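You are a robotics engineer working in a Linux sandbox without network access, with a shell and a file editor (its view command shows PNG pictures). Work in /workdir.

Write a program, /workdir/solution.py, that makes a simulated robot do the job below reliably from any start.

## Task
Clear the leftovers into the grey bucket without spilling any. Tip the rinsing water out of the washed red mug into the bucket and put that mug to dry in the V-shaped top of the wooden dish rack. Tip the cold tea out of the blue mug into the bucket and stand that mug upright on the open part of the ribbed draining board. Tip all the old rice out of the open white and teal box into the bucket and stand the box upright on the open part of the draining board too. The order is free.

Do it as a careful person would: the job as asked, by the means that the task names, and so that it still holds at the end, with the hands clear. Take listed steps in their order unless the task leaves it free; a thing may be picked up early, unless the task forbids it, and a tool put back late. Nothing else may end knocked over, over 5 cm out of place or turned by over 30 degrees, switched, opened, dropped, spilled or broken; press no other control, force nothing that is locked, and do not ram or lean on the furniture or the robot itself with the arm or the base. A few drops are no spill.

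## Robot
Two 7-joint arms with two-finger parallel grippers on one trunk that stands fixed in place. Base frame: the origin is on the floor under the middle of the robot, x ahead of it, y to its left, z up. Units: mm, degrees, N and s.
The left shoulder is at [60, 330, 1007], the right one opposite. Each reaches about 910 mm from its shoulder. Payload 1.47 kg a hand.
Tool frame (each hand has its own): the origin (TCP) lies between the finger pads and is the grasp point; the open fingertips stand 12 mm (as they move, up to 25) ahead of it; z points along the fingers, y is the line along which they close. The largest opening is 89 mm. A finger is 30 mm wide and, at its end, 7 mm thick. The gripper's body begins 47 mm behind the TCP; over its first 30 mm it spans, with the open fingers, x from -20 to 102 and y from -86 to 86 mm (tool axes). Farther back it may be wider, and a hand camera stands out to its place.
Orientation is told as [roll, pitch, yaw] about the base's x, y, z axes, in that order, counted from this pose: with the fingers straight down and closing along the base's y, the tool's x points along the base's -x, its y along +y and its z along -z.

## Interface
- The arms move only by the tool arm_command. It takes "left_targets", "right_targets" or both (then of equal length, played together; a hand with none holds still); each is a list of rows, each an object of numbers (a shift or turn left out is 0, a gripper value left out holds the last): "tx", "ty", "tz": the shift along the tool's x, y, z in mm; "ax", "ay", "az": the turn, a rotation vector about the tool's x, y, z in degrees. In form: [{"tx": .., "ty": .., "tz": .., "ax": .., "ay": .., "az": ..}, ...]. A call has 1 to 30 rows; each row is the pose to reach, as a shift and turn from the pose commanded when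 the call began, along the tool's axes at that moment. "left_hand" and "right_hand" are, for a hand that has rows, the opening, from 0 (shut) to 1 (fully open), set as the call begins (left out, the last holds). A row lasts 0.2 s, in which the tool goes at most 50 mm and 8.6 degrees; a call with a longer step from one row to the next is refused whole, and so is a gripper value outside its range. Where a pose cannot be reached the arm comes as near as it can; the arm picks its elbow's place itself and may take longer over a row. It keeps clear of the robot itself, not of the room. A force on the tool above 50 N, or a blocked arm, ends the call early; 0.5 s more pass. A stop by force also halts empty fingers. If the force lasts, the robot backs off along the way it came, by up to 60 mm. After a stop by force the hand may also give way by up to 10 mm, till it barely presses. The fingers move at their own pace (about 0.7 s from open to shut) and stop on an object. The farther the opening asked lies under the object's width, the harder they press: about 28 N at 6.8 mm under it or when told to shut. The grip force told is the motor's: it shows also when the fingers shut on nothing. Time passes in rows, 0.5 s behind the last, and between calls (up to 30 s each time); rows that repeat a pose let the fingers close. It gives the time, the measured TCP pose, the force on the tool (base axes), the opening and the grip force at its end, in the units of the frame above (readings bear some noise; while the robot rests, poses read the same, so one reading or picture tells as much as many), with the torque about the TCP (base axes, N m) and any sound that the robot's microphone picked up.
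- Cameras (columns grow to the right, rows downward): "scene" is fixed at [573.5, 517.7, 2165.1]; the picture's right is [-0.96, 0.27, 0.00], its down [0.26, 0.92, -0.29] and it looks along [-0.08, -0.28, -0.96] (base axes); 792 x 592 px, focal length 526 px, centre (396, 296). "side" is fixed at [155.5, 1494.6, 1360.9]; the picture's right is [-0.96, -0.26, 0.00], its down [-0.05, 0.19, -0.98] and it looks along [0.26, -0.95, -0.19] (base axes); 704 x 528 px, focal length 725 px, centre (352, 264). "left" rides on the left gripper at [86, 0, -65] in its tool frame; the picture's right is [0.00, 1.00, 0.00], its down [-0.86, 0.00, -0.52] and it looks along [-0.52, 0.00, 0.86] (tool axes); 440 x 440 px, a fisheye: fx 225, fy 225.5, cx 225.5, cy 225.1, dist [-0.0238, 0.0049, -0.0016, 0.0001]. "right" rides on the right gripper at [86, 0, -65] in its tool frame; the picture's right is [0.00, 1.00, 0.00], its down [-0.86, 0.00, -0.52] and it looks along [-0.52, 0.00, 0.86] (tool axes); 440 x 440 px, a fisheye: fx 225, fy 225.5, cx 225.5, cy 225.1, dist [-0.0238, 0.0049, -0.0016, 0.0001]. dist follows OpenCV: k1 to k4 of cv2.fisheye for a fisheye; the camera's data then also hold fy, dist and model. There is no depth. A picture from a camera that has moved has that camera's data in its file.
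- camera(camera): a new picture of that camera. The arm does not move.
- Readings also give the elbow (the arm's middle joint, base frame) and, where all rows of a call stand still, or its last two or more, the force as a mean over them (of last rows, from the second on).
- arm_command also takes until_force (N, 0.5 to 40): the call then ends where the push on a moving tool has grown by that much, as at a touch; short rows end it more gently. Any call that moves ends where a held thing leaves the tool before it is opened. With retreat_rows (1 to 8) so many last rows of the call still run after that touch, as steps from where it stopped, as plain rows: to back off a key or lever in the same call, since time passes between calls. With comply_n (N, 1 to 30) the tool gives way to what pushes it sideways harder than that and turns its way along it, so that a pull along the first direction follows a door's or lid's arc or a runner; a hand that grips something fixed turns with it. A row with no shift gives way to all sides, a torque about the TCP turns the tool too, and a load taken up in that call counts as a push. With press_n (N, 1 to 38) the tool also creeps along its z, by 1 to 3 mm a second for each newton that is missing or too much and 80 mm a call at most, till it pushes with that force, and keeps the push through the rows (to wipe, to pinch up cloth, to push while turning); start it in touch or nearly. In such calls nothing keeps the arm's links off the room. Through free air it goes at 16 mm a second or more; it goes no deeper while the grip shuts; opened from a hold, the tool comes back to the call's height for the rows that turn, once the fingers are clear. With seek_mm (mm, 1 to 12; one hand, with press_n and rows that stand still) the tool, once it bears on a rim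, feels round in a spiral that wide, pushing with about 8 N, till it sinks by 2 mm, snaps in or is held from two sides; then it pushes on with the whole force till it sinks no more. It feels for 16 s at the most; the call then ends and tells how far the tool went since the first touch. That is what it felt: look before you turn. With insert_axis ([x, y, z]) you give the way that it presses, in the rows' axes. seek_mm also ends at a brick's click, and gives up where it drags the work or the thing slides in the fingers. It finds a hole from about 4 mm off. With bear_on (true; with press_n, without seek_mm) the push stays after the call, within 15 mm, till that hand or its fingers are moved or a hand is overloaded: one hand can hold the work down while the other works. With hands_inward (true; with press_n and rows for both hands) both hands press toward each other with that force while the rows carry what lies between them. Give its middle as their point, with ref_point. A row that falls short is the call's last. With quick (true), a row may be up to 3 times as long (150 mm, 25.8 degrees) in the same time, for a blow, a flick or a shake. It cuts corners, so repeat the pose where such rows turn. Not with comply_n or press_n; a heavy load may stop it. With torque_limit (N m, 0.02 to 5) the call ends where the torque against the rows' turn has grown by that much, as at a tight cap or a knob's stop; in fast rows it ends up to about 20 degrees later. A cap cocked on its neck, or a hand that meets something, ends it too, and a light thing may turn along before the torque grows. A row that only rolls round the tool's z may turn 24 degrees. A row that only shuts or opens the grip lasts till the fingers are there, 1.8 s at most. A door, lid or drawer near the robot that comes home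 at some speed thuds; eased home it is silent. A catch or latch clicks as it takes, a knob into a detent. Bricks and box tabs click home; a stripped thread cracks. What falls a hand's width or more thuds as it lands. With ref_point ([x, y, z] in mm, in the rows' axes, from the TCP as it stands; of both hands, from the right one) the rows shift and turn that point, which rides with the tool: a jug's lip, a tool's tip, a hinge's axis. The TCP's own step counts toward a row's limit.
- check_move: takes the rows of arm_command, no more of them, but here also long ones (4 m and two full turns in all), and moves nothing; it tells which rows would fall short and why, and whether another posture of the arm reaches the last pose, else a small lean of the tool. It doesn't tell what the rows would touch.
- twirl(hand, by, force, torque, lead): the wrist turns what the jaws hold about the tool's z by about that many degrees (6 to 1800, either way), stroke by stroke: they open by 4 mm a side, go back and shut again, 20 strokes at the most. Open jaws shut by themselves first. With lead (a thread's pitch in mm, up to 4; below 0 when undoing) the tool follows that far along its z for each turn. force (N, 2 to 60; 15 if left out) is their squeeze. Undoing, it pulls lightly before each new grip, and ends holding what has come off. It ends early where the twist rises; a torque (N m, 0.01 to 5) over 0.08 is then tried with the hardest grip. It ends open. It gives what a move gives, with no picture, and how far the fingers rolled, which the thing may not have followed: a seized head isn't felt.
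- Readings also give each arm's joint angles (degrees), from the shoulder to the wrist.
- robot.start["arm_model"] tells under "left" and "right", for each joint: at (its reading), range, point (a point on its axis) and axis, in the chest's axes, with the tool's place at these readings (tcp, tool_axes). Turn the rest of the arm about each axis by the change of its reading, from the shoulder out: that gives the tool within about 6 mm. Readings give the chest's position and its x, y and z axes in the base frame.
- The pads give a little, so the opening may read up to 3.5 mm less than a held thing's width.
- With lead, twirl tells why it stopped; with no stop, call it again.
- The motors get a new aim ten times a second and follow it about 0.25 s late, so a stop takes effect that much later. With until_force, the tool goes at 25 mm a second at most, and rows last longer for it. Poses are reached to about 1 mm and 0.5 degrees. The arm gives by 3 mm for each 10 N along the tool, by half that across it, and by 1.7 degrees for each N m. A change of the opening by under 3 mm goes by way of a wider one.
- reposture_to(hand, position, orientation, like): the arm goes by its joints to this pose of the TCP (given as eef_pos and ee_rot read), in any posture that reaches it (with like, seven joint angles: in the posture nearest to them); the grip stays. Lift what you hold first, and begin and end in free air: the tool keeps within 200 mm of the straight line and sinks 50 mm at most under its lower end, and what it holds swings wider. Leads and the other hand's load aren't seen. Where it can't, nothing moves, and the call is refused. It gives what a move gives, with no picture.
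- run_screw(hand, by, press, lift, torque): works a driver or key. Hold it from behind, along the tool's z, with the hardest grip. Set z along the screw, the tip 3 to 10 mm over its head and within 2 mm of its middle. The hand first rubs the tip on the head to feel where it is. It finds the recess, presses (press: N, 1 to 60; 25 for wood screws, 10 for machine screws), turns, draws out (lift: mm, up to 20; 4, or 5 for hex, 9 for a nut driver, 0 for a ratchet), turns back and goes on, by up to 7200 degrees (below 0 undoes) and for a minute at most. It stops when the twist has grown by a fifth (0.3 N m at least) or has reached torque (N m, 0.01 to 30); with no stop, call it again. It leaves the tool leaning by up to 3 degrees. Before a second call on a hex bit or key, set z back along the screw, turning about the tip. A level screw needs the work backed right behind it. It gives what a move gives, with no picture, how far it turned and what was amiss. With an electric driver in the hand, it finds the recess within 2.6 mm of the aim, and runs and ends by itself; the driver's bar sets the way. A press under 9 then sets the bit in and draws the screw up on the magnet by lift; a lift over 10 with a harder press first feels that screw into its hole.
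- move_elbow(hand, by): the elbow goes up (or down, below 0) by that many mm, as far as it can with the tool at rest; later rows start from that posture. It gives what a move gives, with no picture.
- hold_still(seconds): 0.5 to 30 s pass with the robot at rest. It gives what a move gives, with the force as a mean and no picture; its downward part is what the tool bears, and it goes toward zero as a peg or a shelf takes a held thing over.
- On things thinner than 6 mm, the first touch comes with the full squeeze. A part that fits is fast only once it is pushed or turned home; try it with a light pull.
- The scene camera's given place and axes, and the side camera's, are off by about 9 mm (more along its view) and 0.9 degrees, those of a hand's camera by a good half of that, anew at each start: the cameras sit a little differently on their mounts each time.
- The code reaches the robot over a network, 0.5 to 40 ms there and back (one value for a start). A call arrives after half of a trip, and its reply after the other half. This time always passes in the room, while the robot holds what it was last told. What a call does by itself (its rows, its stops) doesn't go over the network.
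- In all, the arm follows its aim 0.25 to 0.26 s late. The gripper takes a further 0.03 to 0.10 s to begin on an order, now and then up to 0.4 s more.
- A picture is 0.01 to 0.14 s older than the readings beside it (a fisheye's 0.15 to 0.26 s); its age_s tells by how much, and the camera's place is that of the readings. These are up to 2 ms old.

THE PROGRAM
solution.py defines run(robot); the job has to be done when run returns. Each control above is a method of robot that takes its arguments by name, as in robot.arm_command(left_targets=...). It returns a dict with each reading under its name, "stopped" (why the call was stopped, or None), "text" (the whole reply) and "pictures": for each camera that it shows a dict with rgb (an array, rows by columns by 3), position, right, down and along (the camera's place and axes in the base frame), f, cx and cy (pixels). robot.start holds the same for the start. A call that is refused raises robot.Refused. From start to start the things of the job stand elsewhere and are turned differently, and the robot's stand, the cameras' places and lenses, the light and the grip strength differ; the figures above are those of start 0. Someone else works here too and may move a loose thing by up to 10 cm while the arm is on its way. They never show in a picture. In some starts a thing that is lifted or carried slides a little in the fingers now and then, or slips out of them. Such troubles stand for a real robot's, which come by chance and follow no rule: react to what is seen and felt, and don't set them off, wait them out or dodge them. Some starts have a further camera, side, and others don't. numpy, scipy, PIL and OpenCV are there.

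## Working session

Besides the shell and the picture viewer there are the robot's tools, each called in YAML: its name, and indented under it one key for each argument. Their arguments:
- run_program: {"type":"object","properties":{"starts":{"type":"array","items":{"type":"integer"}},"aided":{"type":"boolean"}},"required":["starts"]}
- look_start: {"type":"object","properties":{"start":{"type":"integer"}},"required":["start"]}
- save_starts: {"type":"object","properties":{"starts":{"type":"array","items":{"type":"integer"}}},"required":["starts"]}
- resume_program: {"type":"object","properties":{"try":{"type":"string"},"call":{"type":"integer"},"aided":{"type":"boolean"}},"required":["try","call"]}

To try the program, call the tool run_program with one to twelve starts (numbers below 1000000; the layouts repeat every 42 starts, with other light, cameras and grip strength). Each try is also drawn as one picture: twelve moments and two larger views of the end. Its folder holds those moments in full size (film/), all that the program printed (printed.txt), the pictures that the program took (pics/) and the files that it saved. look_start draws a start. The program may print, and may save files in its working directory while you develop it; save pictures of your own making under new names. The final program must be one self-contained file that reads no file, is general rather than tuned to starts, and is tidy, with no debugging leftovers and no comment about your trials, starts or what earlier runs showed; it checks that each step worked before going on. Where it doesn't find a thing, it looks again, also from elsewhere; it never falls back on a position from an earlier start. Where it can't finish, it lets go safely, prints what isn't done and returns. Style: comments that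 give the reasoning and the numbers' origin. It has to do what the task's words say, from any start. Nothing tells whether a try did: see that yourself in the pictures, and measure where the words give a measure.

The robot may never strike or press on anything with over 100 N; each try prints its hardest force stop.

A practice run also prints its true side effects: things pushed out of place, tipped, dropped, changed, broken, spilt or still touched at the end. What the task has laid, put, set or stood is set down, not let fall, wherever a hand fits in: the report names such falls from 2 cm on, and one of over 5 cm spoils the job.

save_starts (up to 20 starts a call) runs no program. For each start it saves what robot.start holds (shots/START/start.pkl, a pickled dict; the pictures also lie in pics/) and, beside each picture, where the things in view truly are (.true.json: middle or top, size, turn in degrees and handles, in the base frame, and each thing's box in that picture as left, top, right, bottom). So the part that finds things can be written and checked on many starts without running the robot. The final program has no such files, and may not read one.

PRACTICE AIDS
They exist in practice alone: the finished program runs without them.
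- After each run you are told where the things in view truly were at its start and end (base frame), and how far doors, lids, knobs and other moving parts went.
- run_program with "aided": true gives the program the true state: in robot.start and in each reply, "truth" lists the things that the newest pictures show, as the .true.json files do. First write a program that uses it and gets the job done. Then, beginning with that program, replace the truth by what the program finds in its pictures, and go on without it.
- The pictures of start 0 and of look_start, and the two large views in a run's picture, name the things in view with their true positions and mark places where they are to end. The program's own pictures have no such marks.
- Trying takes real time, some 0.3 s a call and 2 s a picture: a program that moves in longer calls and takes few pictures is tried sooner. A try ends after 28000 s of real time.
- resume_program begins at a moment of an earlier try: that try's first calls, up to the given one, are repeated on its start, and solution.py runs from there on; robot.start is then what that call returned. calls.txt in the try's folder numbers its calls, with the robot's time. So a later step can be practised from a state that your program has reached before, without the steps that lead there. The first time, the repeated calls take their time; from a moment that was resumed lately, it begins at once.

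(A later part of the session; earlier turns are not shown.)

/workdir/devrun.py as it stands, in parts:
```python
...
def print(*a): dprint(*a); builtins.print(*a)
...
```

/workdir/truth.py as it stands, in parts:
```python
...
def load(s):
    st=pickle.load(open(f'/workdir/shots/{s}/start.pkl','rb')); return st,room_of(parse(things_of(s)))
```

```bash
cd /workdir && ls && ls runs | tail -20
```

```text
__pycache__
base.txt
bench.py
body.py
both.sh
build.py
calls.py
chk.py
core.py
dev.py
devlog.py
devnudge.py
devrun.py
draw.py
exp3.py
exp4.py
exp5.py
hb.py
held.py
hops.py
kin.py
lg.py
look.py
mem.py
mkviews.py
mont.py
new.txt
o1.txt
o2.txt
pics
prof.py
rp.py
runs
shots
sim.py
solution.py
src
src_v1
src_v2
src_v3
start0
summ.py
sv.py
t1.out
t1.py
t2.py
t3.py
t4.py
t5.py
tr.py
truth.py
two.sh
v
vis.py
w1.py
why.py
x1.py
x2.py
x3.py
x4.py
x5.py
xlib.py
y1.py
y2.py
y3.py
020_start630013
020_start63005
020_start924011
021_start43
021_start51
021_start58
021_start61
021_start66
022_start126028
022_start168020
022_start16807
022_start252018
022_start29425
022_start299
022_start420003
022_start42029
022_start63005
022_start840017
022_start84021
022_start8414
```

```bash
cd /workdir && d=$(ls -d runs/022_start840017*) && ls $d && cat $d/printed.txt && cat $d/dev.txt | cut -c1-260 | head -150
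```

```text
calls.txt
dev.txt
film
film.png
log.pkl
pics
printed.txt
solution.py
The red mug has moved in the fingers.
Stopped with the red mug: it hangs by its rim
Stopped with the red mug: stopped in row 9 (right hand): the held thing left the tool; the commanded pose is now the measured one
The red mug is not where it was.
The red mug is not where it was.
The red mug is not where it was.
The red mug is not where it was.
The red mug is not where it was.
The red mug is not where it was.
The blue mug has moved in the fingers.
The rice box has moved in the fingers.
The red mug is not emptied.
The blue mug is emptied and in its place.
The rice box is emptied and in its place.
39 t37 shift [-1.3 -0.8  9.2] 0.68
39 t37 shift [-2.4  3.8 -4.3] 0.71
39 t37 sink (307.0,454.4,-0.2) 0.83
39 t37 bucket (538.9,185.6,0.0) 0.44
39 t37 rack (621.6,-413.5,-1.5) 0.58
39 t37 find red mug (622.7,-68.3,-90.0) 0.51 6.21 2.93
39 t37 find blue mug (360.9,570.8,118.5) 0.45 2.05 1.71
39 t37 find rice box (575.3,650.7,97.5) 0.54
39 t37 plan red mug [ 20.   0.   0.  73. 180.] 0.07 ['take', 'unseat', 'hoist', 'shift', 'stand']
47 t75 find red mug (621.9,-67.4,-88.5) 0.34 0.58 0.58
51 t86 stage unseat 89.0 77.3
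53 t87 hold [ 19.5   0.   -1.1  73.4 181.5] 0.28 0.28 0.28
53 t87 stage hoist 89.0 77.3
55 t90 hold [ 19.5   0.   -1.1  73.4 181.5] 0.28 0.28 0.29
57 t97 stage shift 89.0 77.3
59 t98 hold [ 19.5   0.   -1.4  74.  181.5] 0.31 0.31 0.31
61 t107 down [ 0.6 -0.2  1.1] 89.0 77.3
66 t114 find red mug (547.3,-81.3,-163.5) 0.32 0.57 0.57
66 t114 plan red mug [ 46.   0.   7.  76. 200.] 0.38 ['take', 'unseat', 'lift', 'to_bucket', 'tip', 'to_rack', 'lay']
78 t138 find red mug (548.7,-81.3,-163.5) 0.35 1.02 0.85
82 t148 stage unseat 89.0 78.3
84 t150 hold [ 45.5   0.    6.8 102.  200. ] 0.48 0.43 0.48
The red mug has moved in the fingers.
Stopped with the red mug: it hangs by its rim
86 t157 down [-0.2 -0.8  1. ] 89.0 78.3
91 t165 find red mug (549.2,-81.3,-160.5) 0.32 0.99 0.89
91 t165 plan red mug [ 46.   0.   7.  76. 200.] 0.45 ['take', 'unseat', 'lift', 'to_bucket', 'tip', 'to_rack', 'lay']
94 t175 find red mug (549.2,-80.8,-160.5) 0.34 1.04 0.89
98 t185 stage unseat 89.0 78.7
100 t186 hold [ 45.    0.    6.6  74.5 200. ] 0.44 0.44 0.44
  [stopped] 101 arm_command stopped in row 9 (right hand): the held thing left the tool; the commanded pose is now the measured one
Stopped with the red mug: stopped in row 9 (right hand): the held thing left the tool; the commanded pose is now the measured one
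108 t201 find red mug (605.7,-177.8,-171.0) 0.19 1.52 0.47
108 t201 plan red mug [ 0. 90. 37. 75.  0.] -0.84 ['take', 'unseat', 'hoist', 'shift', 'stand']
114 t227 find red mug (543.1,-176.7,-12.0) 0.20 1.63 0.97
The red mug is not where it was.
123 t241 find red mug (638.0,-144.5,162.0) 0.23 1.83 0.90
123 t241 plan red mug [ 46.   0.   7.  76. 180.] 0.17 ['take', 'unseat', 'lift', 'to_bucket', 'tip', 'to_rack', 'lay']
134 t264 find red mug (626.9,-233.8,79.5) 0.11 1.49 0.81
The red mug is not where it was.
137 t267 find red mug (609.9,-182.4,97.5) 0.18 1.59 0.81
137 t267 plan red mug [ 46.   0.   7.  76. 180.] 0.04 ['take', 'unseat', 'lift', 'to_bucket', 'tip', 'to_rack', 'lay']
143 t276 find red mug (535.9,-177.1,-16.5) 0.17 1.46 0.99
The red mug is not where it was.
148 t281 find red mug (608.1,-180.6,97.5) 0.21 1.58 0.73
148 t281 plan red mug [ 46.   0.   7.  76. 180.] 0.12 ['take', 'unseat', 'lift', 'to_bucket', 'tip', 'to_rack', 'lay']
153 t289 find red mug (535.4,-177.5,-16.5) 0.16 1.44 0.99
The red mug is not where it was.
158 t294 find red mug (608.3,-179.4,99.0) 0.20 1.59 0.73
158 t294 plan red mug [ 46.   0.   7.  76. 180.] 0.17 ['take', 'unseat', 'lift', 'to_bucket', 'tip', 'to_rack', 'lay']
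163 t302 find red mug (534.8,-175.0,-18.0) 0.17 1.45 0.99
The red mug is not where it was.
168 t306 find red mug (606.0,-180.2,96.0) 0.20 1.62 0.76
168 t306 plan red mug [ 46.   0.   7.  76. 170.] 0.13 ['take', 'unseat', 'lift', 'to_bucket', 'tip', 'to_rack', 'lay']
172 t313 find red mug (533.5,-177.5,-16.5) 0.15 1.34 1.00
The red mug is not where it was.
176 t318 find red mug (608.4,-181.2,97.5) 0.21 1.59 0.72
182 t328 plan blue mug [ 46.   0.   4.  76. 180.] -0.38 ['take', 'unseat', 'lift', 'to_bucket', 'tip', 'right', 'to_board', 'stand']
188 t346 find blue mug (356.5,571.6,117.0) 0.32 0.94 0.91
192 t356 stage unseat 77.2 88.9
194 t358 hold [ 45.5   0.    4.2  74.7 178.5] 0.48 0.48 0.48
195 t361 stage lift 77.2 88.9
197 t362 hold [ 46.2   0.    4.9  74.8 178.5] 0.49 0.49 0.49
198 t368 stage to_bucket 77.2 88.9
200 t370 hold [ 43.    0.    4.4  81.1 178.5] 0.50 0.50 0.50
200 t370 track [16.6  1.8  0. ] 0.48 0.54
204 t385 stage tip 77.2 88.9
206 t386 hold [ 42.2   0.    4.5  85.5 178.5] 0.46 0.46 0.46
The blue mug has moved in the fingers.
207 t391 weight 2.97
207 t391 replan ('right', 'to_board', 'stand') -0.18
211 t406 stage right 77.2 88.9
213 t407 hold [ 42.5   0.    4.8  82.9 178.5] 0.46 0.46 0.46
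214 t414 stage to_board 77.2 88.9
216 t415 hold [ 42.    0.    4.4  83.5 178.5] 0.48 0.48 0.48
218 t424 down [ 0.8 -2.2 -2.5] 77.2 88.9
223 t432 find blue mug (502.1,-140.2,135.0) 0.30 0.99 0.99
223 t432 plan rice box [ 10.   0.  24. 136.   0.] -0.99 ['take', 'unseat', 'hoist', 'shift', 'stand']
233 t470 find rice box (571.6,655.7,97.5) 0.42
237 t482 stage unseat 46.4 88.9
239 t483 hold [  9.9   0.   20.9 135.8   0. ] 0.41 0.41 0.41
239 t483 stage hoist 46.4 88.9
241 t486 hold [  9.8   0.   21.  136.    0. ] 0.41 0.41 0.41
243 t493 stage shift 46.4 88.9
245 t494 hold [  9.5   0.   21.  135.8   0. ] 0.39 0.39 0.39
247 t503 down [ 0.5  1.9 -0.1] 46.4 88.9
252 t510 find rice box (519.1,579.3,45.0) 0.46
252 t510 plan rice box [ 62.   0.  30. 133.   0.] -0.42 ['take', 'unseat', 'lift', 'to_bucket', 'tip', 'right', 'to_board', 'stand']
258 t522 find rice box (519.6,579.3,44.5) 0.43
262 t534 stage unseat 46.0 88.9
264 t535 hold [ 60.    0.   31.7 136.    0. ] 0.48 0.47 0.48
265 t539 stage lift 46.0 88.9
267 t540 hold [ 62.    0.   32.6 135.    0. ] 0.50 0.50 0.50
268 t547 stage to_bucket 46.0 88.9
270 t548 hold [ 61.5   0.   32.1 135.3   0. ] 0.51 0.51 0.51
270 t548 track [22.4  8.   0. ] 0.37 0.44
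274 t567 stage tip 46.2 88.9
276 t568 hold [ 63.5   0.   33.  133.2   0. ] 0.58 0.58 0.58
277 t573 weight 0.45
281 t585 stage right 46.2 88.9
283 t586 hold [ 63.4   0.   32.3 133.4   0. ] 0.53 0.53 0.53
284 t592 stage to_board 46.2 88.9
286 t593 hold [ 64.5   0.   31.9 139.2   0. ] 0.50 0.50 0.50
The rice box has moved in the fingers.
286 t593 replan ('to_board', 'stand') 0.38
287 t596 stage to_board 46.2 88.9
289 t597 hold [ 64.3   0.   31.4 139.2   0. ] 0.52 0.52 0.52
291 t606 down [-1.4  0.7  0. ] 46.2 88.9
296 t614 find rice box (596.0,-56.2,0.7) 0.40
The red mug is not emptied.
The blue mug is emptied and in its place.
The rice box is emptied and in its place.
```

```bash
cd /workdir && wc -l src/*.py && cat src/e_act.py
```

```text
  104 src/a_head.py
  240 src/b_shapes.py
  519 src/c_plan.py
  462 src/d_see.py
  136 src/e_act.py
  410 src/f_job.py
 1871 total

# --------------------------------------------------------------------------------------
# Driving an arm
# --------------------------------------------------------------------------------------

FINGERS_DOWN = np.diag([-1.0, 1.0, -1.0])     # the pose from which readings count their angles
FULL_OPENING, PINCH_OPENING = 89.0, 32.0


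class Stopped(Exception):
    """A move ended before its last row."""


class Hand:
    """One arm with its gripper and camera. Both hands share the latest readings."""

    def __init__(self, robot, side, readings):
        self.robot, self.side, self.readings = robot, side, readings
        self.arm = Arm(robot.start, side)
        self.camera_shift = np.zeros(3)
        self.trail = []       # the waypoints that it has gone through since it last hopped

    def read(self, name):
        return np.array(self.readings[f"{self.side}_{name}"], float)

    @property
    def q(self):
        return self.read("joint angles")

    @property
    def tcp(self):
        return self.read("eef_pos")

    @property
    def axes(self):
        return Rotation.from_euler("xyz", self.read("ee_rot"), degrees=True).as_matrix() @ FINGERS_DOWN

    @property
    def pose(self):
        """The measured pose, with its angles counted on from those of the last waypoint."""
        last, axes = self.trail[-1], self.axes
        lean = np.degrees(np.arccos(np.clip(-axes[2, 2], -1, 1)))
        heading = np.degrees(np.arctan2(axes[1, 2], axes[0, 2]))
        if lean < 5:
            heading, lean = last[3], last[4]
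        rest = tool_axes(np.r_[0, 0, 0, heading, lean, 0]).T @ axes
        angles = np.array([heading, lean, np.degrees(np.arctan2(rest[1, 0], rest[0, 0]))])
        return np.r_[self.tcp, last[3:] + wrap(angles - last[3:])]

    def call(self, control, **arguments):
        """Gives why the call was stopped, or None."""
        reply = getattr(self.robot, control)(**arguments)
        self.readings.update(reply)
        return reply["stopped"]

    def rows(self, poses, **options):
        """Plays the poses, one to a row. They are counted from the measured pose, so the
        arm's sag does not add up from call to call."""
        tcp, axes = self.tcp, self.axes
        shifts = (poses[:, :3] - tcp) @ axes
        turns = Rotation.from_matrix(axes.T @ tool_axes(poses)).as_rotvec(degrees=True)
        options[f"{self.side}_targets"] = [dict(zip(("tx", "ty", "tz", "ax", "ay", "az"), row.tolist()))
                                           for row in np.hstack([shifts, turns])]
        return self.call("arm_command", **options)

    def follow(self, waypoints, speed=170.0, rate=32.0, **options):
        """Goes through the waypoints, easing in and out of every leg so that nothing slops.
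        speed (mm/s) and rate (degrees/s) are the peaks, 1.5 times the means."""
        for end in waypoints:
            start = self.trail[-1]
            if np.allclose(start, end):
                continue
            seconds = 1.5 * max(np.linalg.norm(end[:3] - start[:3]) / speed, leg_turn(start, end) / rate)
            # A call has at most 30 rows of 0.2 s, and the last ones let the arm catch up.
            parts = int(seconds // 5.4) + 1
            t = np.linspace(0, 1, int(seconds / parts / 0.2) + 3)[1:]
            for part in range(parts):
                share = (part + np.r_[t * t * (3 - 2 * t), 1]) / parts
                why = self.rows(start + share[:30, None] * (end - start), **options)
                if why or np.linalg.norm(self.tcp - start[:3] - share[-1] * (end - start)[:3]) > 12:
                    self.trail.append(self.pose)
                    raise Stopped(why or "the arm has left its path")
            self.trail.append(end)

    def hop(self, goal):
        """Goes to a posture along the straight line in joint space, in stages so short that
        the arm has no other way to take. Gives False as soon as it leaves that line."""
        start, self.trail = self.q, []
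        stages = int(np.abs((goal - start) * (1, 1, 1, 1, 0.7, 0.7, 0.35)).max() // 20) + 1
        for share in np.arange(1, stages + 1) / stages:
            q = start + share * (goal - start)
            tcp, tool = self.arm.forward(q[None])[:2]
            angles = Rotation.from_matrix(tool[0] @ FINGERS_DOWN).as_euler("xyz", degrees=True)
            why = self.call("reposture_to", hand=self.side, position=tcp[0].tolist(),
                            orientation=angles.tolist(), like=q.tolist())
            if why:
                raise Stopped(why)
            if self.off(q) > 45:
                NOTE("off", self.off(q), self.q, q)
                return False
        return True

    def off(self, posture):
        """How far any part of the arm is from where it would be in that posture."""
        here, there = self.arm.balls(np.array([self.q, posture]))[0]
        return np.linalg.norm(here - there, axis=1).max()

    def grip(self, opening):
        """Five rows give the fingers time for their whole stroke."""
        self.call("arm_command", **{f"{self.side}_targets": [{}] * 5,
                                    f"{self.side}_hand": min(opening / FULL_OPENING, 1.0)})

    def touch_down(self, pose, doubt=30.0):
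        """Lowers the load till it stands. It may have slid in the fingers, so the search
        begins well over the planned height; 3 N are well above the noise of the force."""
        self.follow([raised(pose, doubt)], speed=100)
        for _ in range(int((doubt + 20) // 33) + 1):
            lower = np.array([raised(self.trail[-1], -1.5 * row) for row in range(1, 23)])
            why = self.rows(lower, until_force=3.0)
            self.trail.append(np.r_[self.tcp, pose[3:]])
            if why:
                return
        raise Stopped("there is nothing to set it on")

    def press_along(self, poses):
        """Goes through the poses while it bears down with 4 N. That makes up for their errors
        in height, and is a little more than it takes to swing a mug between the pads."""
        self.rows(poses, press_n=4.0, insert_axis=(-Z @ self.axes).tolist())
        self.trail.append(np.r_[self.tcp, poses[-1, 3:]])

    def look(self, of="room"):
        """A picture is up to 0.26 s old, so the arm rests first."""
        self.call("hold_still", seconds=0.6)
        picture = self.robot.camera(camera=self.side)["pictures"][self.side]
        axes = self.axes @ CAMERA_AXES
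        return View(picture, self.tcp + self.axes @ CAMERA_PLACE + axes @ self.camera_shift, axes, of)
```

```bash
cd /workdir && cat src/f_job.py
```

```text
# --------------------------------------------------------------------------------------
# The job
# --------------------------------------------------------------------------------------

# Postures in which the hands stay 300 mm over the worktop and between them see all of it.
# They rest close to their shoulders, out of each other's way.
REST = {"left": np.array([-35, -55, 0, 119, 0, 101, 0.0]),
        "right": np.array([10, -55, 0, 119, 0, 101, 0.0])}
SURVEY = [("left", (-45, -41, 0, 110, 0, 77, 0)), ("right", (38, -28, 0, 102, 0, 80, 0)),
          ("right", (22, -13, 0, 89, 0, 86, 0)), ("right", (8, -49, 0, 125, 0, 56, 0)),
          ("right", REST["right"]), ("left", (25, -41, 0, 110, 0, 84, 0)),
          ("left", (-10, -28, 0, 102, 0, 74, 0)), ("left", REST["left"])]
MOST_TRIES = 9        # for each thing; a regrasp, or finding it moved, takes one
NUDGE = 130           # someone may move a thing by 100 mm, so it is sought somewhat farther off
# Ways to plan, by preference: the least margin, and how often the thing may have been moved before.
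WAYS = ((Planner.direct, 0.12, MOST_TRIES), (Planner.regrasp, 0.12, 3), (Planner.clear, 0.12, 1),
        (Planner.direct, 0.0, MOST_TRIES), (Planner.regrasp, 0.0, MOST_TRIES), (Planner.clear, 0.0, 5))
LIFTS = ("unseat", "lift", "hoist")


class Job:
    """The red mug stands on the right hand's side, the other two on the left hand's."""

    def __init__(self, robot):
        readings = dict(robot.start)
        self.robot, self.rng = robot, np.random.default_rng(0)
        self.hands = {side: Hand(robot, side, readings) for side in ("left", "right")}
        self.room = Room([Thing("red mug", "right", "red", is_mug=True, to_rack=True),
                          Thing("blue mug", "left", "blue", is_mug=True),
                          Thing("rice box", "left", "teal", is_mug=False)])

    def other(self, hand):
        return self.hands["left" if hand.side == "right" else "right"]

    def planner(self, hand, least_margin=0.0):
        """A planner for the hand that keeps clear of the other arm as it stands now."""
        other = self.other(hand)
        centres, radii = other.arm.balls(other.q[None])[:2]
        return Planner(hand.arm, self.room, (centres[0], radii), least_margin, self.rng)

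    def travel(self, hand, posture):
        """Tells whether the hand got there. The elbow may end higher than it was asked to."""
        route = [posture] if hand.off(posture) < 20 else self.planner(hand).route(hand.q, posture)
        if route is None:
            return False
        goal = hand.arm.forward(posture[None])[0]
        return all(hand.hop(via) for via in route) or np.linalg.norm(hand.tcp - goal) < 8

    def go(self, hand, posture):
        """Takes the empty hand to a posture. Where the arm strays, the rest of the way is planned
        anew; where that does not help, it goes by one of the high postures of the survey."""
        for detour in [None] * 3 + [np.array(q, float) for side, q in SURVEY if side == hand.side]:
            try:
                if detour is not None:
                    self.travel(hand, detour)
                if self.travel(hand, posture):
                    return
            except self.robot.Refused:
                continue
        raise Stopped("the arm has no free way")

    def rest(self, hand):
        if np.abs(hand.q - REST[hand.side]).max() > 10:
            self.go(hand, REST[hand.side])

    def survey(self):
        """Finds the sink, the bucket and the rack, which all planning needs, and then the
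        things. If one of the three is missed, the round is made again a little aside."""
        room, views = self.room, {"left": [], "right": []}
        for aside in (0, 8, -8):
            for side, posture in SURVEY:
                self.hands[side].hop(np.add(posture, (aside, 0, 0, 0, 0, aside / 2, 0)))
                views[side].append(self.hands[side].look())
            for side, hand in self.hands.items():
                change = camera_shift([view.picture for view in views[side]]) - hand.camera_shift
                hand.camera_shift += change
                for view in views[side]:
                    view.eye = view.eye + view.axes @ change
            every = views["left"] + views["right"]
            room.sink = find_sink(every)
            if room.sink:
                room.bucket = find_bucket(every, room.sink.outward(BASIN_MIDDLE), 110)
                room.rack = find_rack(views["right"], room.sink.outward(RACK_MIDDLE), 130)
            if room.sink and room.bucket and room.rack:
                for thing in room.things:
                    home = room.sink.outward([*thing.home[0], 0])
                    thing.place = find_thing(thing, views[thing.hand], home, 250)
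                return True
        return False

    def seek(self, hand, target, find):
        """Looks at the target from one place after another, till find gives something. A hand
        that has just been at work there has it in sight already."""
        views = []
        for count in range(3):
            if count or not hand.trail or np.linalg.norm(hand.tcp - target) > 2 * STANDOFF:
                posture = self.planner(hand, 0.3).viewpoint(target, hand.q, [view.eye for view in views])
                if posture is None:
                    break
                self.go(hand, posture)
            views.append(hand.look())
            found = find(views)
            if found:
                return found
        return None

    def locate(self, thing, near=None):
        """Looks for a thing where it should be, and then on all the surfaces it may be on."""
        surfaces = (BOARD_MIDDLE,) if thing.to_rack else (WORKTOP_MIDDLE, BOARD_MIDDLE)
        areas = [] if near is None else [(near, NUDGE)]
        areas += [(self.room.sink.outward([*middle, 0]), 220) for middle in surfaces]
        place = None
        for spot, half in areas:
            place = place or self.seek(self.hands[thing.hand], np.r_[spot[:2], COUNTER_Z + thing.height],
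                                       lambda views: find_thing(thing, views, spot, half))
        thing.place = place

    def plan(self, things):
        """The first of the things that can be done in one hold, else one that can be set down
        for a better hold. Narrow plans are taken only if there are no others."""
        for way, least_margin, most_moves in WAYS:
            for thing in (thing for thing in things if thing.moves < most_moves):
                hand = self.hands[thing.hand]
                plan = way(self.planner(hand, least_margin), thing, hand.q)
                if plan:
                    thing.moves += way is not Planner.direct
                    return thing, plan
        return things[0], None

    def holds(self, thing, plan):
        """By the squeeze and the opening; the pads give by up to 3.5 mm."""
        hand = self.hands[thing.hand]
        least, most = (1.2, 14) if pinches(plan.hold) else (thing.width - 9, thing.width + 5)
        return hand.read("grip_force") > 5 and least < hand.read("grip_width") < most

    def here(self, hand, plan):
        """One candidate: the hand as it is now."""
        return Candidates(hand.q[None], hand.trail[-1][None], plan.hold[None])

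    def take(self, thing, plan):
        """Takes the thing if it is still where it was seen; someone may have moved it."""
        hand, planned = self.hands[thing.hand], thing.place
        hand.trail = []
        self.go(hand, plan.posture)
        hand.trail = [plan.stages["take"][0]]
        seen = find_thing(thing, [hand.look()], planned.point, NUDGE)
        # Small errors are followed. Beyond these the plan's clearances would no longer hold.
        most_turn = 12 if thing.is_mug else 5
        if seen is None or seen.apart(planned) > 12 or abs(wrap(seen.yaw - planned.yaw)) > most_turn:
            print(f"The {thing.name} is not where it was.")
            thing.place, hand.trail = seen or planned, []
            self.locate(thing, thing.place.point)
            return False
        if hand.off(plan.posture) > 30 and not self.replan(thing, plan, tuple(plan.stages)):
            return False
        thing.place = seen
        if thing.is_mug:
            # A mug is round, so the hand need not follow a small turn.
            plan.hold[4] += wrap(seen.yaw - planned.yaw)
            seen = Place(seen.x, seen.y, planned.yaw)
        for stage in list(plan.stages)[:3]:
            plan.stages[stage] = carried_along(plan.stages[stage], planned, seen)
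        standoff, grasp = plan.stages.pop("take")
        if pinches(plan.hold):
            hand.grip(PINCH_OPENING)
        hand.follow([standoff], speed=60)
        hand.follow([grasp], speed=40, until_force=6.0)
        hand.grip(0)
        if not self.holds(thing, plan):
            raise Stopped("the fingers have not closed on it")
        hand.trail = [grasp]
        return True

    def replan(self, thing, plan, stages):
        """New waypoints for these stages, from where the hand is. Tells whether there are any."""
        hand = self.hands[thing.hand]
        new = self.planner(hand).choose(thing, self.here(hand, plan), stages)
        NOTE("replan", stages, new and new.merit)
        if new:
            plan.stages = new.stages
        return new is not None

    def plan_retreat(self, thing, plan):
        """The hold no longer allows the rest, so the thing is to be set down for a new one,
        by choice where it came from. A tilted thing is first righted over the bucket."""
        thing.better_places = np.vstack([(thing.place.x, thing.place.y, thing.place.yaw, -1.0),
                                         self.planner(self.hands[thing.hand]).open_places(thing)])
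        first = "right" if self.tilt(thing, plan) > 20 else "hoist"
        if not self.replan(thing, plan, (first, "shift", "stand")):
            raise Stopped("there is no way on in this hold")

    def check_hold(self, thing, plan):
        """Sees how the thing sits in the fingers now. Gives whether it has slid by more than
        the measure's error (4 mm, 4 degrees), and a view of what it leaves free."""
        hand = self.hands[thing.hand]
        if not self.holds(thing, plan):
            raise Stopped("it has slipped out")
        if pinches(plan.hold):
            return False, None
        view = hand.look("load")
        hold = measure_hold(thing, view, hand.tcp, hand.axes, plan.hold)
        slid = hold is not None and np.abs(hold - plan.hold).max() > 6
        if slid:
            print(f"The {thing.name} has moved in the fingers.")
            plan.hold = hold
        body = in_hand(thing.points * (1.1, 1.1, 1), plan.hold[None])[0]
        return slid, view.without(body @ hand.axes.T + hand.tcp)

    def tilt(self, thing, plan):
        """Of the held thing, from upright."""
        foot, top = in_hand(np.array([0 * Z, Z]), plan.hold[None])[0] @ self.hands[thing.hand].axes.T
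        return np.degrees(np.arccos(np.clip((top - foot)[2], -1, 1)))

    def drain(self, thing):
        """Holds the thing tilted till it is down to its own weight, and shakes it if it is not.
        A mean over 2.5 s is good to 0.08 N, so three times that is allowed."""
        hand, pose = self.hands[thing.hand], self.hands[thing.hand].trail[-1]
        for _ in range(4):
            hand.call("hold_still", seconds=2.5)
            NOTE("weight", -hand.read("mean force")[2])
            if -hand.read("mean force")[2] < thing.weight + 0.25:
                break
            hand.rows(np.array([raised(pose, 20), pose] * 3 + [pose]))
        else:
            print(f"Something seems to cling inside the {thing.name}.")
        thing.emptied = True

    def pass_stage(self, thing, plan, stage, path):
        """Plays a stage and looks. Gives whether the thing has slid, or the bucket or the rack
        below it has been moved, so that the plan no longer fits."""
        hand, room = self.hands[thing.hand], self.room
        hand.follow(path[1:], speed=100 if stage in LIFTS else 170, rate=20 if stage == "tip" else 32)
        NOTE("stage", stage)
        changed, view = self.check_hold(thing, plan)
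        if stage in LIFTS and plan.hold[3] > thing.highest_hold:
            raise Stopped("it hangs by its rim")
        if stage == "tip" and self.tilt(thing, plan) > thing.tilt - TILT_TO_SPARE:
            self.drain(thing)
        if stage == "to_bucket" and (bucket := track_bucket(view, room)):
            room.bucket, changed = bucket, True
        if stage == "to_rack" and (rack := track_rack(view, room.rack)):
            room.rack, changed = rack, True
        return changed

    def carry(self, thing, plan):
        """Takes the held thing through the stages. What no longer fits is planned anew."""
        for _ in range(24):
            stages = tuple(plan.stages)
            stage, path = stages[0], plan.stages.pop(stages[0])
            if stage == "stand":
                self.stand(thing, plan, path[1])
                return
            if stage == "lay":
                if self.lay(thing, plan, path):
                    return
                changed, stages = True, ("to_rack", "lay")
            else:
                changed = self.pass_stage(thing, plan, stage, path)
                if stage == "tip" and not thing.emptied:
                    changed = True
                elif stage not in ("to_bucket", "to_rack", "to_board", "shift"):
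                    stages = stages[1:]
            if changed and not self.replan(thing, plan, stages):
                self.plan_retreat(thing, plan)
        raise Stopped("it keeps sliding")

    def let_go(self, hand, opening):
        """The fingers open fully only once they are clear."""
        hand.grip(opening)
        hand.follow([backed_off(hand.trail[-1], STANDOFF)], speed=70)
        hand.grip(FULL_OPENING)

    def stand(self, thing, plan, pose, doubt=30.0):
        """Sets the thing down, lets go and draws the hand back along its fingers."""
        hand = self.hands[thing.hand]
        hand.touch_down(pose, doubt)
        NOTE("down", hand.tcp - pose[:3])
        foot = pose[:3] + level(pose[3]) * plan.hold[2]
        thing.place = Place(foot[0], foot[1], pose[3] + plan.hold[4])
        self.let_go(hand, PINCH_OPENING if pinches(plan.hold) else FULL_OPENING)

    def lay(self, thing, plan, path):
        """Lets the mug go in the V only if it lies level there, else lifts it out again."""
        hand, (over, touch, _, down, _) = self.hands[thing.hand], path
        # Swinging down brings the foot up to 55 mm lower.
        hand.touch_down(touch, max(down[2] + 60 - touch[2], 25))
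        NOTE("down", hand.tcp - touch[:3])
        slid = self.check_hold(thing, plan)[0]
        if not slid and self.tilt(thing, plan) < 80:
            arc = np.array([hinged(down, plan.hold, share) for share in np.linspace(1, 0, 28)])
            hand.press_along(arc + hand.trail[-1] - arc[0])
            NOTE("arc", hand.tcp - down[:3], hand.read("force"))
            self.check_hold(thing, plan)
        if self.tilt(thing, plan) < 78:
            hand.follow([np.r_[hand.tcp[:2], over[2:]]], speed=100)
            return False
        # In the V the fingers open only as far as they must, and clear of the slats.
        hand.follow([raised(hand.trail[-1], 3)])
        thing.place = None
        self.let_go(hand, thing.width + 6)
        return True

    def put_back(self, thing, plan):
        """The thing goes back the way it came, which is known to be free. If even that is
        barred, it is set down on whatever is under it."""
        hand = self.hands[thing.hand]
        foot, heading = thing.place.point, hand.trail[0][3]
        try:
            hand.follow(hand.trail[-2:0:-1])
        except Stopped:
            heading = hand.trail[-1][3]
            foot = np.r_[hand.tcp[:2], COUNTER_Z] + level(heading) * plan.hold[2]
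        down = holding_pose(foot, [heading], plan.hold[None])[0]
        self.stand(thing, plan, down, doubt=max(hand.tcp[2] - down[2], 0))

    def withdraw(self, thing, plan):
        """Opens the fingers and draws them back, as far as there is room."""
        hand = self.hands[thing.hand]
        hand.grip(PINCH_OPENING if pinches(plan.hold) else FULL_OPENING)
        ways, (distance,) = self.here(hand, plan).branch(mesh([STANDOFF, 60, 30]))
        ways = self.planner(hand, -0.3).advance(ways, backed_off(ways.pose, distance[:, None]),
                                                skip=(thing.name, "rack"), low=True)
        hand.follow(ways.pose[:1], speed=70)
        hand.grip(FULL_OPENING)

    def recover(self, thing, plan):
        """After a stop the hand is got free, and the thing is sought where it was last. A mug
        that stands nowhere may be lying in the V already."""
        hand = self.hands[thing.hand]
        if hand.trail and self.holds(thing, plan):
            with contextlib.suppress(Stopped):
                self.put_back(thing, plan)
                self.locate(thing, thing.place.point)
                return
        last = hand.tcp if hand.trail else thing.place.point
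        if hand.trail:
            self.withdraw(thing, plan)
        self.locate(thing, last)
        if thing.to_rack and thing.emptied and thing.place is None:
            self.inspect(thing)

    def inspect(self, thing):
        """Sees whether the thing is where it is to end."""
        hand, room = self.hands[thing.hand], self.room
        if thing.to_rack and thing.place is None:
            seat = room.rack.outward([-60, *SEAT])
            lying = self.seek(hand, seat, lambda views: lies_in_rack(thing, views, room.rack))
            thing.done = thing.emptied and bool(lying)
            return
        self.locate(thing, thing.place.point)
        thing.done = False
        if thing.place and thing.emptied and not thing.to_rack:
            foot = room.sink.inward(thing.place.outward(thing.points[thing.points[:, 2] == 0]))
            thing.done = bool((np.abs(foot[:, :2] - BOARD_MIDDLE) < BOARD_HALF + 6).all())

    def attempt(self, things):
        """One hold of one of these things, from finding it to seeing how it has ended."""
        self.rest(self.other(self.hands[things[0].hand]))
        for thing in things:
            if thing.place is None:
                thing.tries += 1
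                self.locate(thing)
        things = [thing for thing in things if thing.place]
        if not things:
            return
        thing, plan = self.plan(things)
        thing.tries += 1
        if plan is None:
            print(f"No way to take the {thing.name} was found.")
            thing.tries += 2
            self.locate(thing, thing.place.point)
            return
        NOTE("plan", thing.name, plan.hold, plan.merit, list(plan.stages))
        try:
            if not self.take(thing, plan):
                return
            self.carry(thing, plan)
        except (Stopped, self.robot.Refused) as why:
            print(f"Stopped with the {thing.name}: {why}")
            self.recover(thing, plan)
        else:
            self.inspect(thing)

    def work(self):
        """The red mug goes first, as it stands on the board that the others need."""
        for side in ("right", "left"):
            while things := [thing for thing in self.room.things
                             if thing.hand == side and not thing.done and thing.tries < MOST_TRIES]:
                try:
                    self.attempt(things)
                except (Stopped, self.robot.Refused) as why:
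                    print(f"Stopped: {why}")
                    things[0].tries += 1
            self.rest(self.hands[side])


def run(robot):
    job = Job(robot)
    try:
        if job.survey():
            job.work()
        else:
            print("The sink, the bucket or the rack was not found.")
    except (Stopped, robot.Refused) as why:
        print(f"Stopped: {why}")
    for thing in job.room.things:
        state = "emptied but not in its place" if thing.emptied else "not emptied"
        print(f"The {thing.name} is {'emptied and in its place' if thing.done else state}.")
```

```bash
cd /workdir && d=runs/022_start840017 && sed -n 76,112p $d/calls.txt | cut -c1-330; cat lg.py; ls $d/pics | head -80
```

```text
76 136.7 s reposture_to
77 137.8 s hold_still
78 137.8 s camera
79 139.7 s arm_command
80 144.9 s arm_command
81 146.7 s arm_command
82 148.4 s arm_command
83 149.5 s hold_still
84 149.5 s camera
85 152.7 s arm_command
86 157.1 s arm_command
87 158.9 s arm_command
88 162.0 s arm_command
89 163.5 s arm_command
90 164.6 s hold_still
91 164.6 s camera
92 173.5 s reposture_to
93 174.6 s hold_still
94 174.6 s camera
95 176.3 s arm_command
96 181.6 s arm_command
97 183.3 s arm_command
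98 185.0 s arm_command
99 186.1 s hold_still
100 186.1 s camera
101 190.1 s arm_command
102 192.3 s arm_command
103 195.4 s arm_command
104 197.0 s arm_command
105 198.4 s reposture_to
106 199.6 s reposture_to
107 200.7 s hold_still
108 200.7 s camera
109 221.7 s reposture_to
110 223.2 s reposture_to
111 224.7 s reposture_to
112 226.2 s reposture_to
import sys,re
run,a,b=sys.argv[1],int(sys.argv[2]),int(sys.argv[3]); on=a==0
for l in open(f'runs/{run}/dev.txt'):
    m=re.match(r'\s*(?:\[\w+\] )?(\d+) ',l)
    if m: on=a<=int(m[1])<=b
    if on and not re.search(r' (shift \[|track )',l):
        l=re.sub(r"', '",",",l); l=re.sub(r' +',' ',l).replace('. ',' ').replace('.]',']').replace('[ ','[').replace("'",""); l=re.sub(r' L \[.*','',l)
        print(l.rstrip()[:150])
000_left.json
000_left.png
000_right.json
000_right.png
000_scene.json
000_scene.png
000_side.json
000_side.png
009_left.json
009_left.png
016_right.json
016_right.png
020_right.json
020_right.png
024_right.json
024_right.png
029_right.json
029_right.png
036_left.json
036_left.png
041_left.json
041_left.png
045_left.json
045_left.png
055_right.json
055_right.png
062_right.json
062_right.png
065_right.json
065_right.png
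070_right.json
070_right.png
079_right.json
079_right.png
093_right.json
093_right.png
100_right.json
100_right.png
109_right.json
109_right.png
113_right.json
113_right.png
120_right.json
120_right.png
129_right.json
129_right.png
136_right.json
136_right.png
146_right.json
146_right.png
158_right.json
158_right.png
162_right.json
162_right.png
168_right.json
168_right.png
174_right.json
174_right.png
179_right.json
179_right.png
184_right.json
184_right.png
190_right.json
190_right.png
195_right.json
195_right.png
199_right.json
199_right.png
204_right.json
204_right.png
217_left.json
217_left.png
223_left.json
223_left.png
227_left.json
227_left.png
230_left.json
230_left.png
237_left.json
237_left.png
```

```bash
cd /workdir && cat devrun.py && cat chk.py && python3 - <<'E'
import pickle,numpy as np
np.set_printoptions(precision=1,suppress=True,linewidth=200)
L=pickle.load(open('runs/022_start840017/log.pkl','rb'))
print(type(L),len(L)); 
e=L[100]; print(type(e), [type(x) for x in e] if isinstance(e,(list,tuple)) else e.keys())
E
```

```text
import pickle,traceback
np.set_printoptions(precision=1,suppress=True,linewidth=220)
import builtins
_f=[]
def dprint(*a):
    if not _f: _f.append(open('dev.txt','w'))
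    builtins.print(*a,file=_f[0],flush=True)
def print(*a): dprint(*a); builtins.print(*a)
class Logged:
    def __init__(s,robot): s._r=robot; s.start=robot.start; s.Refused=robot.Refused; s.log=[('start',None,robot.start)]; s.T={}; s.rd=dict(robot.start); s.see(robot.start)
    def see(s,o):
        used=[]
        for t in sorted(o.get('truth',[]),key=lambda t:min([np.linalg.norm(np.array(t.get('centre',[0,0,0]))-v[0]) for v in s.T.values()] or [0])):
            n=t['name']; c=np.array(t.get('centre',t.get('top',[0,0,0])))
            if n=='mug':
                n='red' if c[1]<100 and 'red' not in s.T else 'blue' if c[1]>100 and 'blue' not in s.T else min([k for k in ('red','blue') if k in s.T and k not in used] or ['red'],key=lambda k:np.linalg.norm(s.T[k][0]-c)); used.append(n)
            elif n not in('fragrant rice box','bucket','dish rack') or (n=='dish rack' and 'top' not in t): continue
            if n in s.T:
                c0,y0,t0=s.T[n]; held=any(s.rd[h+'_grip_force']>5 and np.linalg.norm(np.array(s.rd[h+'_eef_pos'])-c)<130 for h in('left','right'))
                if not held and (np.linalg.norm(c-c0)>3 or abs(wrap(t.get('yaw',0)-y0))>4): dprint('  [moved]',len(s.log)-1,n,c0,y0,t0,'->',c,t.get('yaw'),t.get('tilt'),'L',s.rd['left_eef_pos'],'R',s.rd['right_eef_pos'])
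            s.T[n]=(c,t.get('yaw',0),t.get('tilt'))
    def __getattr__(s,n):
        def f(**k):
            try: o=getattr(s._r,n)(**k)
            except s._r.Refused as e: print('REFUSED',n,e); raise
            s.log.append((n,k,o)); s.rd.update(o); s.see(o)
            if o.get('stopped') and 'as much as was asked' not in o['stopped']: dprint('  [stopped]',len(s.log)-1,n,o['stopped'])
            for l in o.get('text','').split('\n'):
                if 'sound' in l.lower() or 'heard' in l.lower() or 'microphone' in l.lower(): dprint('  [sound]',len(s.log)-1,l)
            return o
        return f
_run=run
def run(robot):
    global NOTE
    robot=Logged(robot)
    def NOTE(*a):
        dprint(len(robot.log)-1,f"t{robot.rd['time_s']:.0f}",*[f'({x.x:.1f},{x.y:.1f},{x.yaw:.1f})' if isinstance(x,Place) else f'{x:.2f}' if isinstance(x,(float,np.floating)) else x for x in a],*([robot.rd['left_grip_width'],robot.rd['right_grip_width']] if a[0] in('stage','down') else []))
    try: _run(robot)
    except Exception: print(traceback.format_exc())
    finally: pickle.dump(robot.log,open('log.pkl','wb'))
# chk.py RUNPREFIX : independent check of runs: sheet of in-hand pictures after pouring + the end; scores; truth if aided
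from dev import *
import sys,re
rows=[]
for path in sorted(sum([glob.glob(f'runs/{a}*') for a in sys.argv[1:]],[]),key=lambda r:(r[:8],int(r.split('start')[1]))):
    run=path[5:]; log=pickle.load(open(f'{path}/log.pkl','rb')); L=open(f'{path}/dev.txt').read().split('\n'); out=run[1:]; ims={}; name=None
    for l in L:
        m=re.match(r'(\d+) t\d+ plan (\w+)',l)
        if m: name=m[2]
        m=re.match(r'(\d+) t\d+ stage (to_rack|to_board)',l)
        if m:
            o=log[int(m[1])+2][2].get('pictures',{})
            for p in o.values(): ims[name]=np.asarray(p['rgb'])[110:370,125:325,::-1]
    end=cv2.imread(sorted(glob.glob(f'{path}/film/*.png'))[-1]); p=log[0][2]['pictures']['scene']; K=[float(x) for x in re.search(r'sink \(([^)]*)',''.join(L))[1].split(',')]
    d=(np.array([K[0]+280,K[1]-600,980])-p['position'])@cam_axes(p); u=(d[:2]/d[2]*p['f']+(p['cx'],p['cy']))*400/592+(52,0); k=p['f']/d[2]*400/592
    e=cv2.resize(cv2.getRectSubPix(end,(int(760*k),int(1100*k)),tuple(map(float,u))),(180,260),interpolation=cv2.INTER_CUBIC)
    gam=lambda x:(255*(x/255.)**.6).astype(np.uint8)
    rows.append(label(cv2.resize(np.hstack([gam(ims.get(n,np.zeros((260,200,3)))) for n in('red','blue','rice')]+[e]),None,fx=.8,fy=.8,interpolation=cv2.INTER_AREA),run))
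    f=lambda pat:min([float(x) for l in L for x in re.findall(pat,l)] or [0])
    out+=' min: mug %.2f box %.2f hold %.2f lie %.2f'%(f(r'find \w+ mug \S+ (\S+)'),f(r'find rice box \S+ (\S+)'),f(r' hold \[.*\] (\S+)'),f(r'lying \[.*\] (\S+)'))
    out+=' plans %d offs %d'%(sum(' plan ' in l for l in L),sum(' off ' in l for l in L))
    T={}
    for t,a,o in log:
        for x in o.get('truth',[]):
            n=x['name']
            if n=='mug' and 'centre' in x: n='red' if x['centre'][2]>1080 and x['tilt']>70 and x['centre'][1]<-300 else 'blue' if x['centre'][2]<960 and x['centre'][1]<50 and 'red' in T else None
            if n and (n!='dish rack' or 'top' in x): T[n]=x
    if 'red' in T and 'blue' in T:
        st,room=load(start_of(run)%42); r=room.rack.inward(np.array(T['red']['centre'])); out+=f" red {r.round().astype(int)} t{T['red']['tilt']}"
        for n,t in(('blue',room.things[2]),('fragrant rice box',room.things[1])):
            x=T[n]; c=np.array(x['centre'])-(19*level(x['yaw']) if n=='blue' else 0); foot=room.sink.inward(Place(c[0],c[1],x['yaw']).outward(t.points[t.points[:,2]==0]))
            out+=f" {n[-4:]} in{(BOARD_HALF-np.abs(foot[:,:2]-BOARD_MIDDLE)).min():.0f} t{x['tilt']}"
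    print(out)
    for l in L:
        if '[sound]' in l or '[stopped]' in l or 'Traceback' in l or 'REFUSED' in l: print('   ',l[:120])
sheet(rows,2)
<class 'list'> 305
<class 'tuple'> [<class 'str'>, <class 'dict'>, <class 'dict'>]
```

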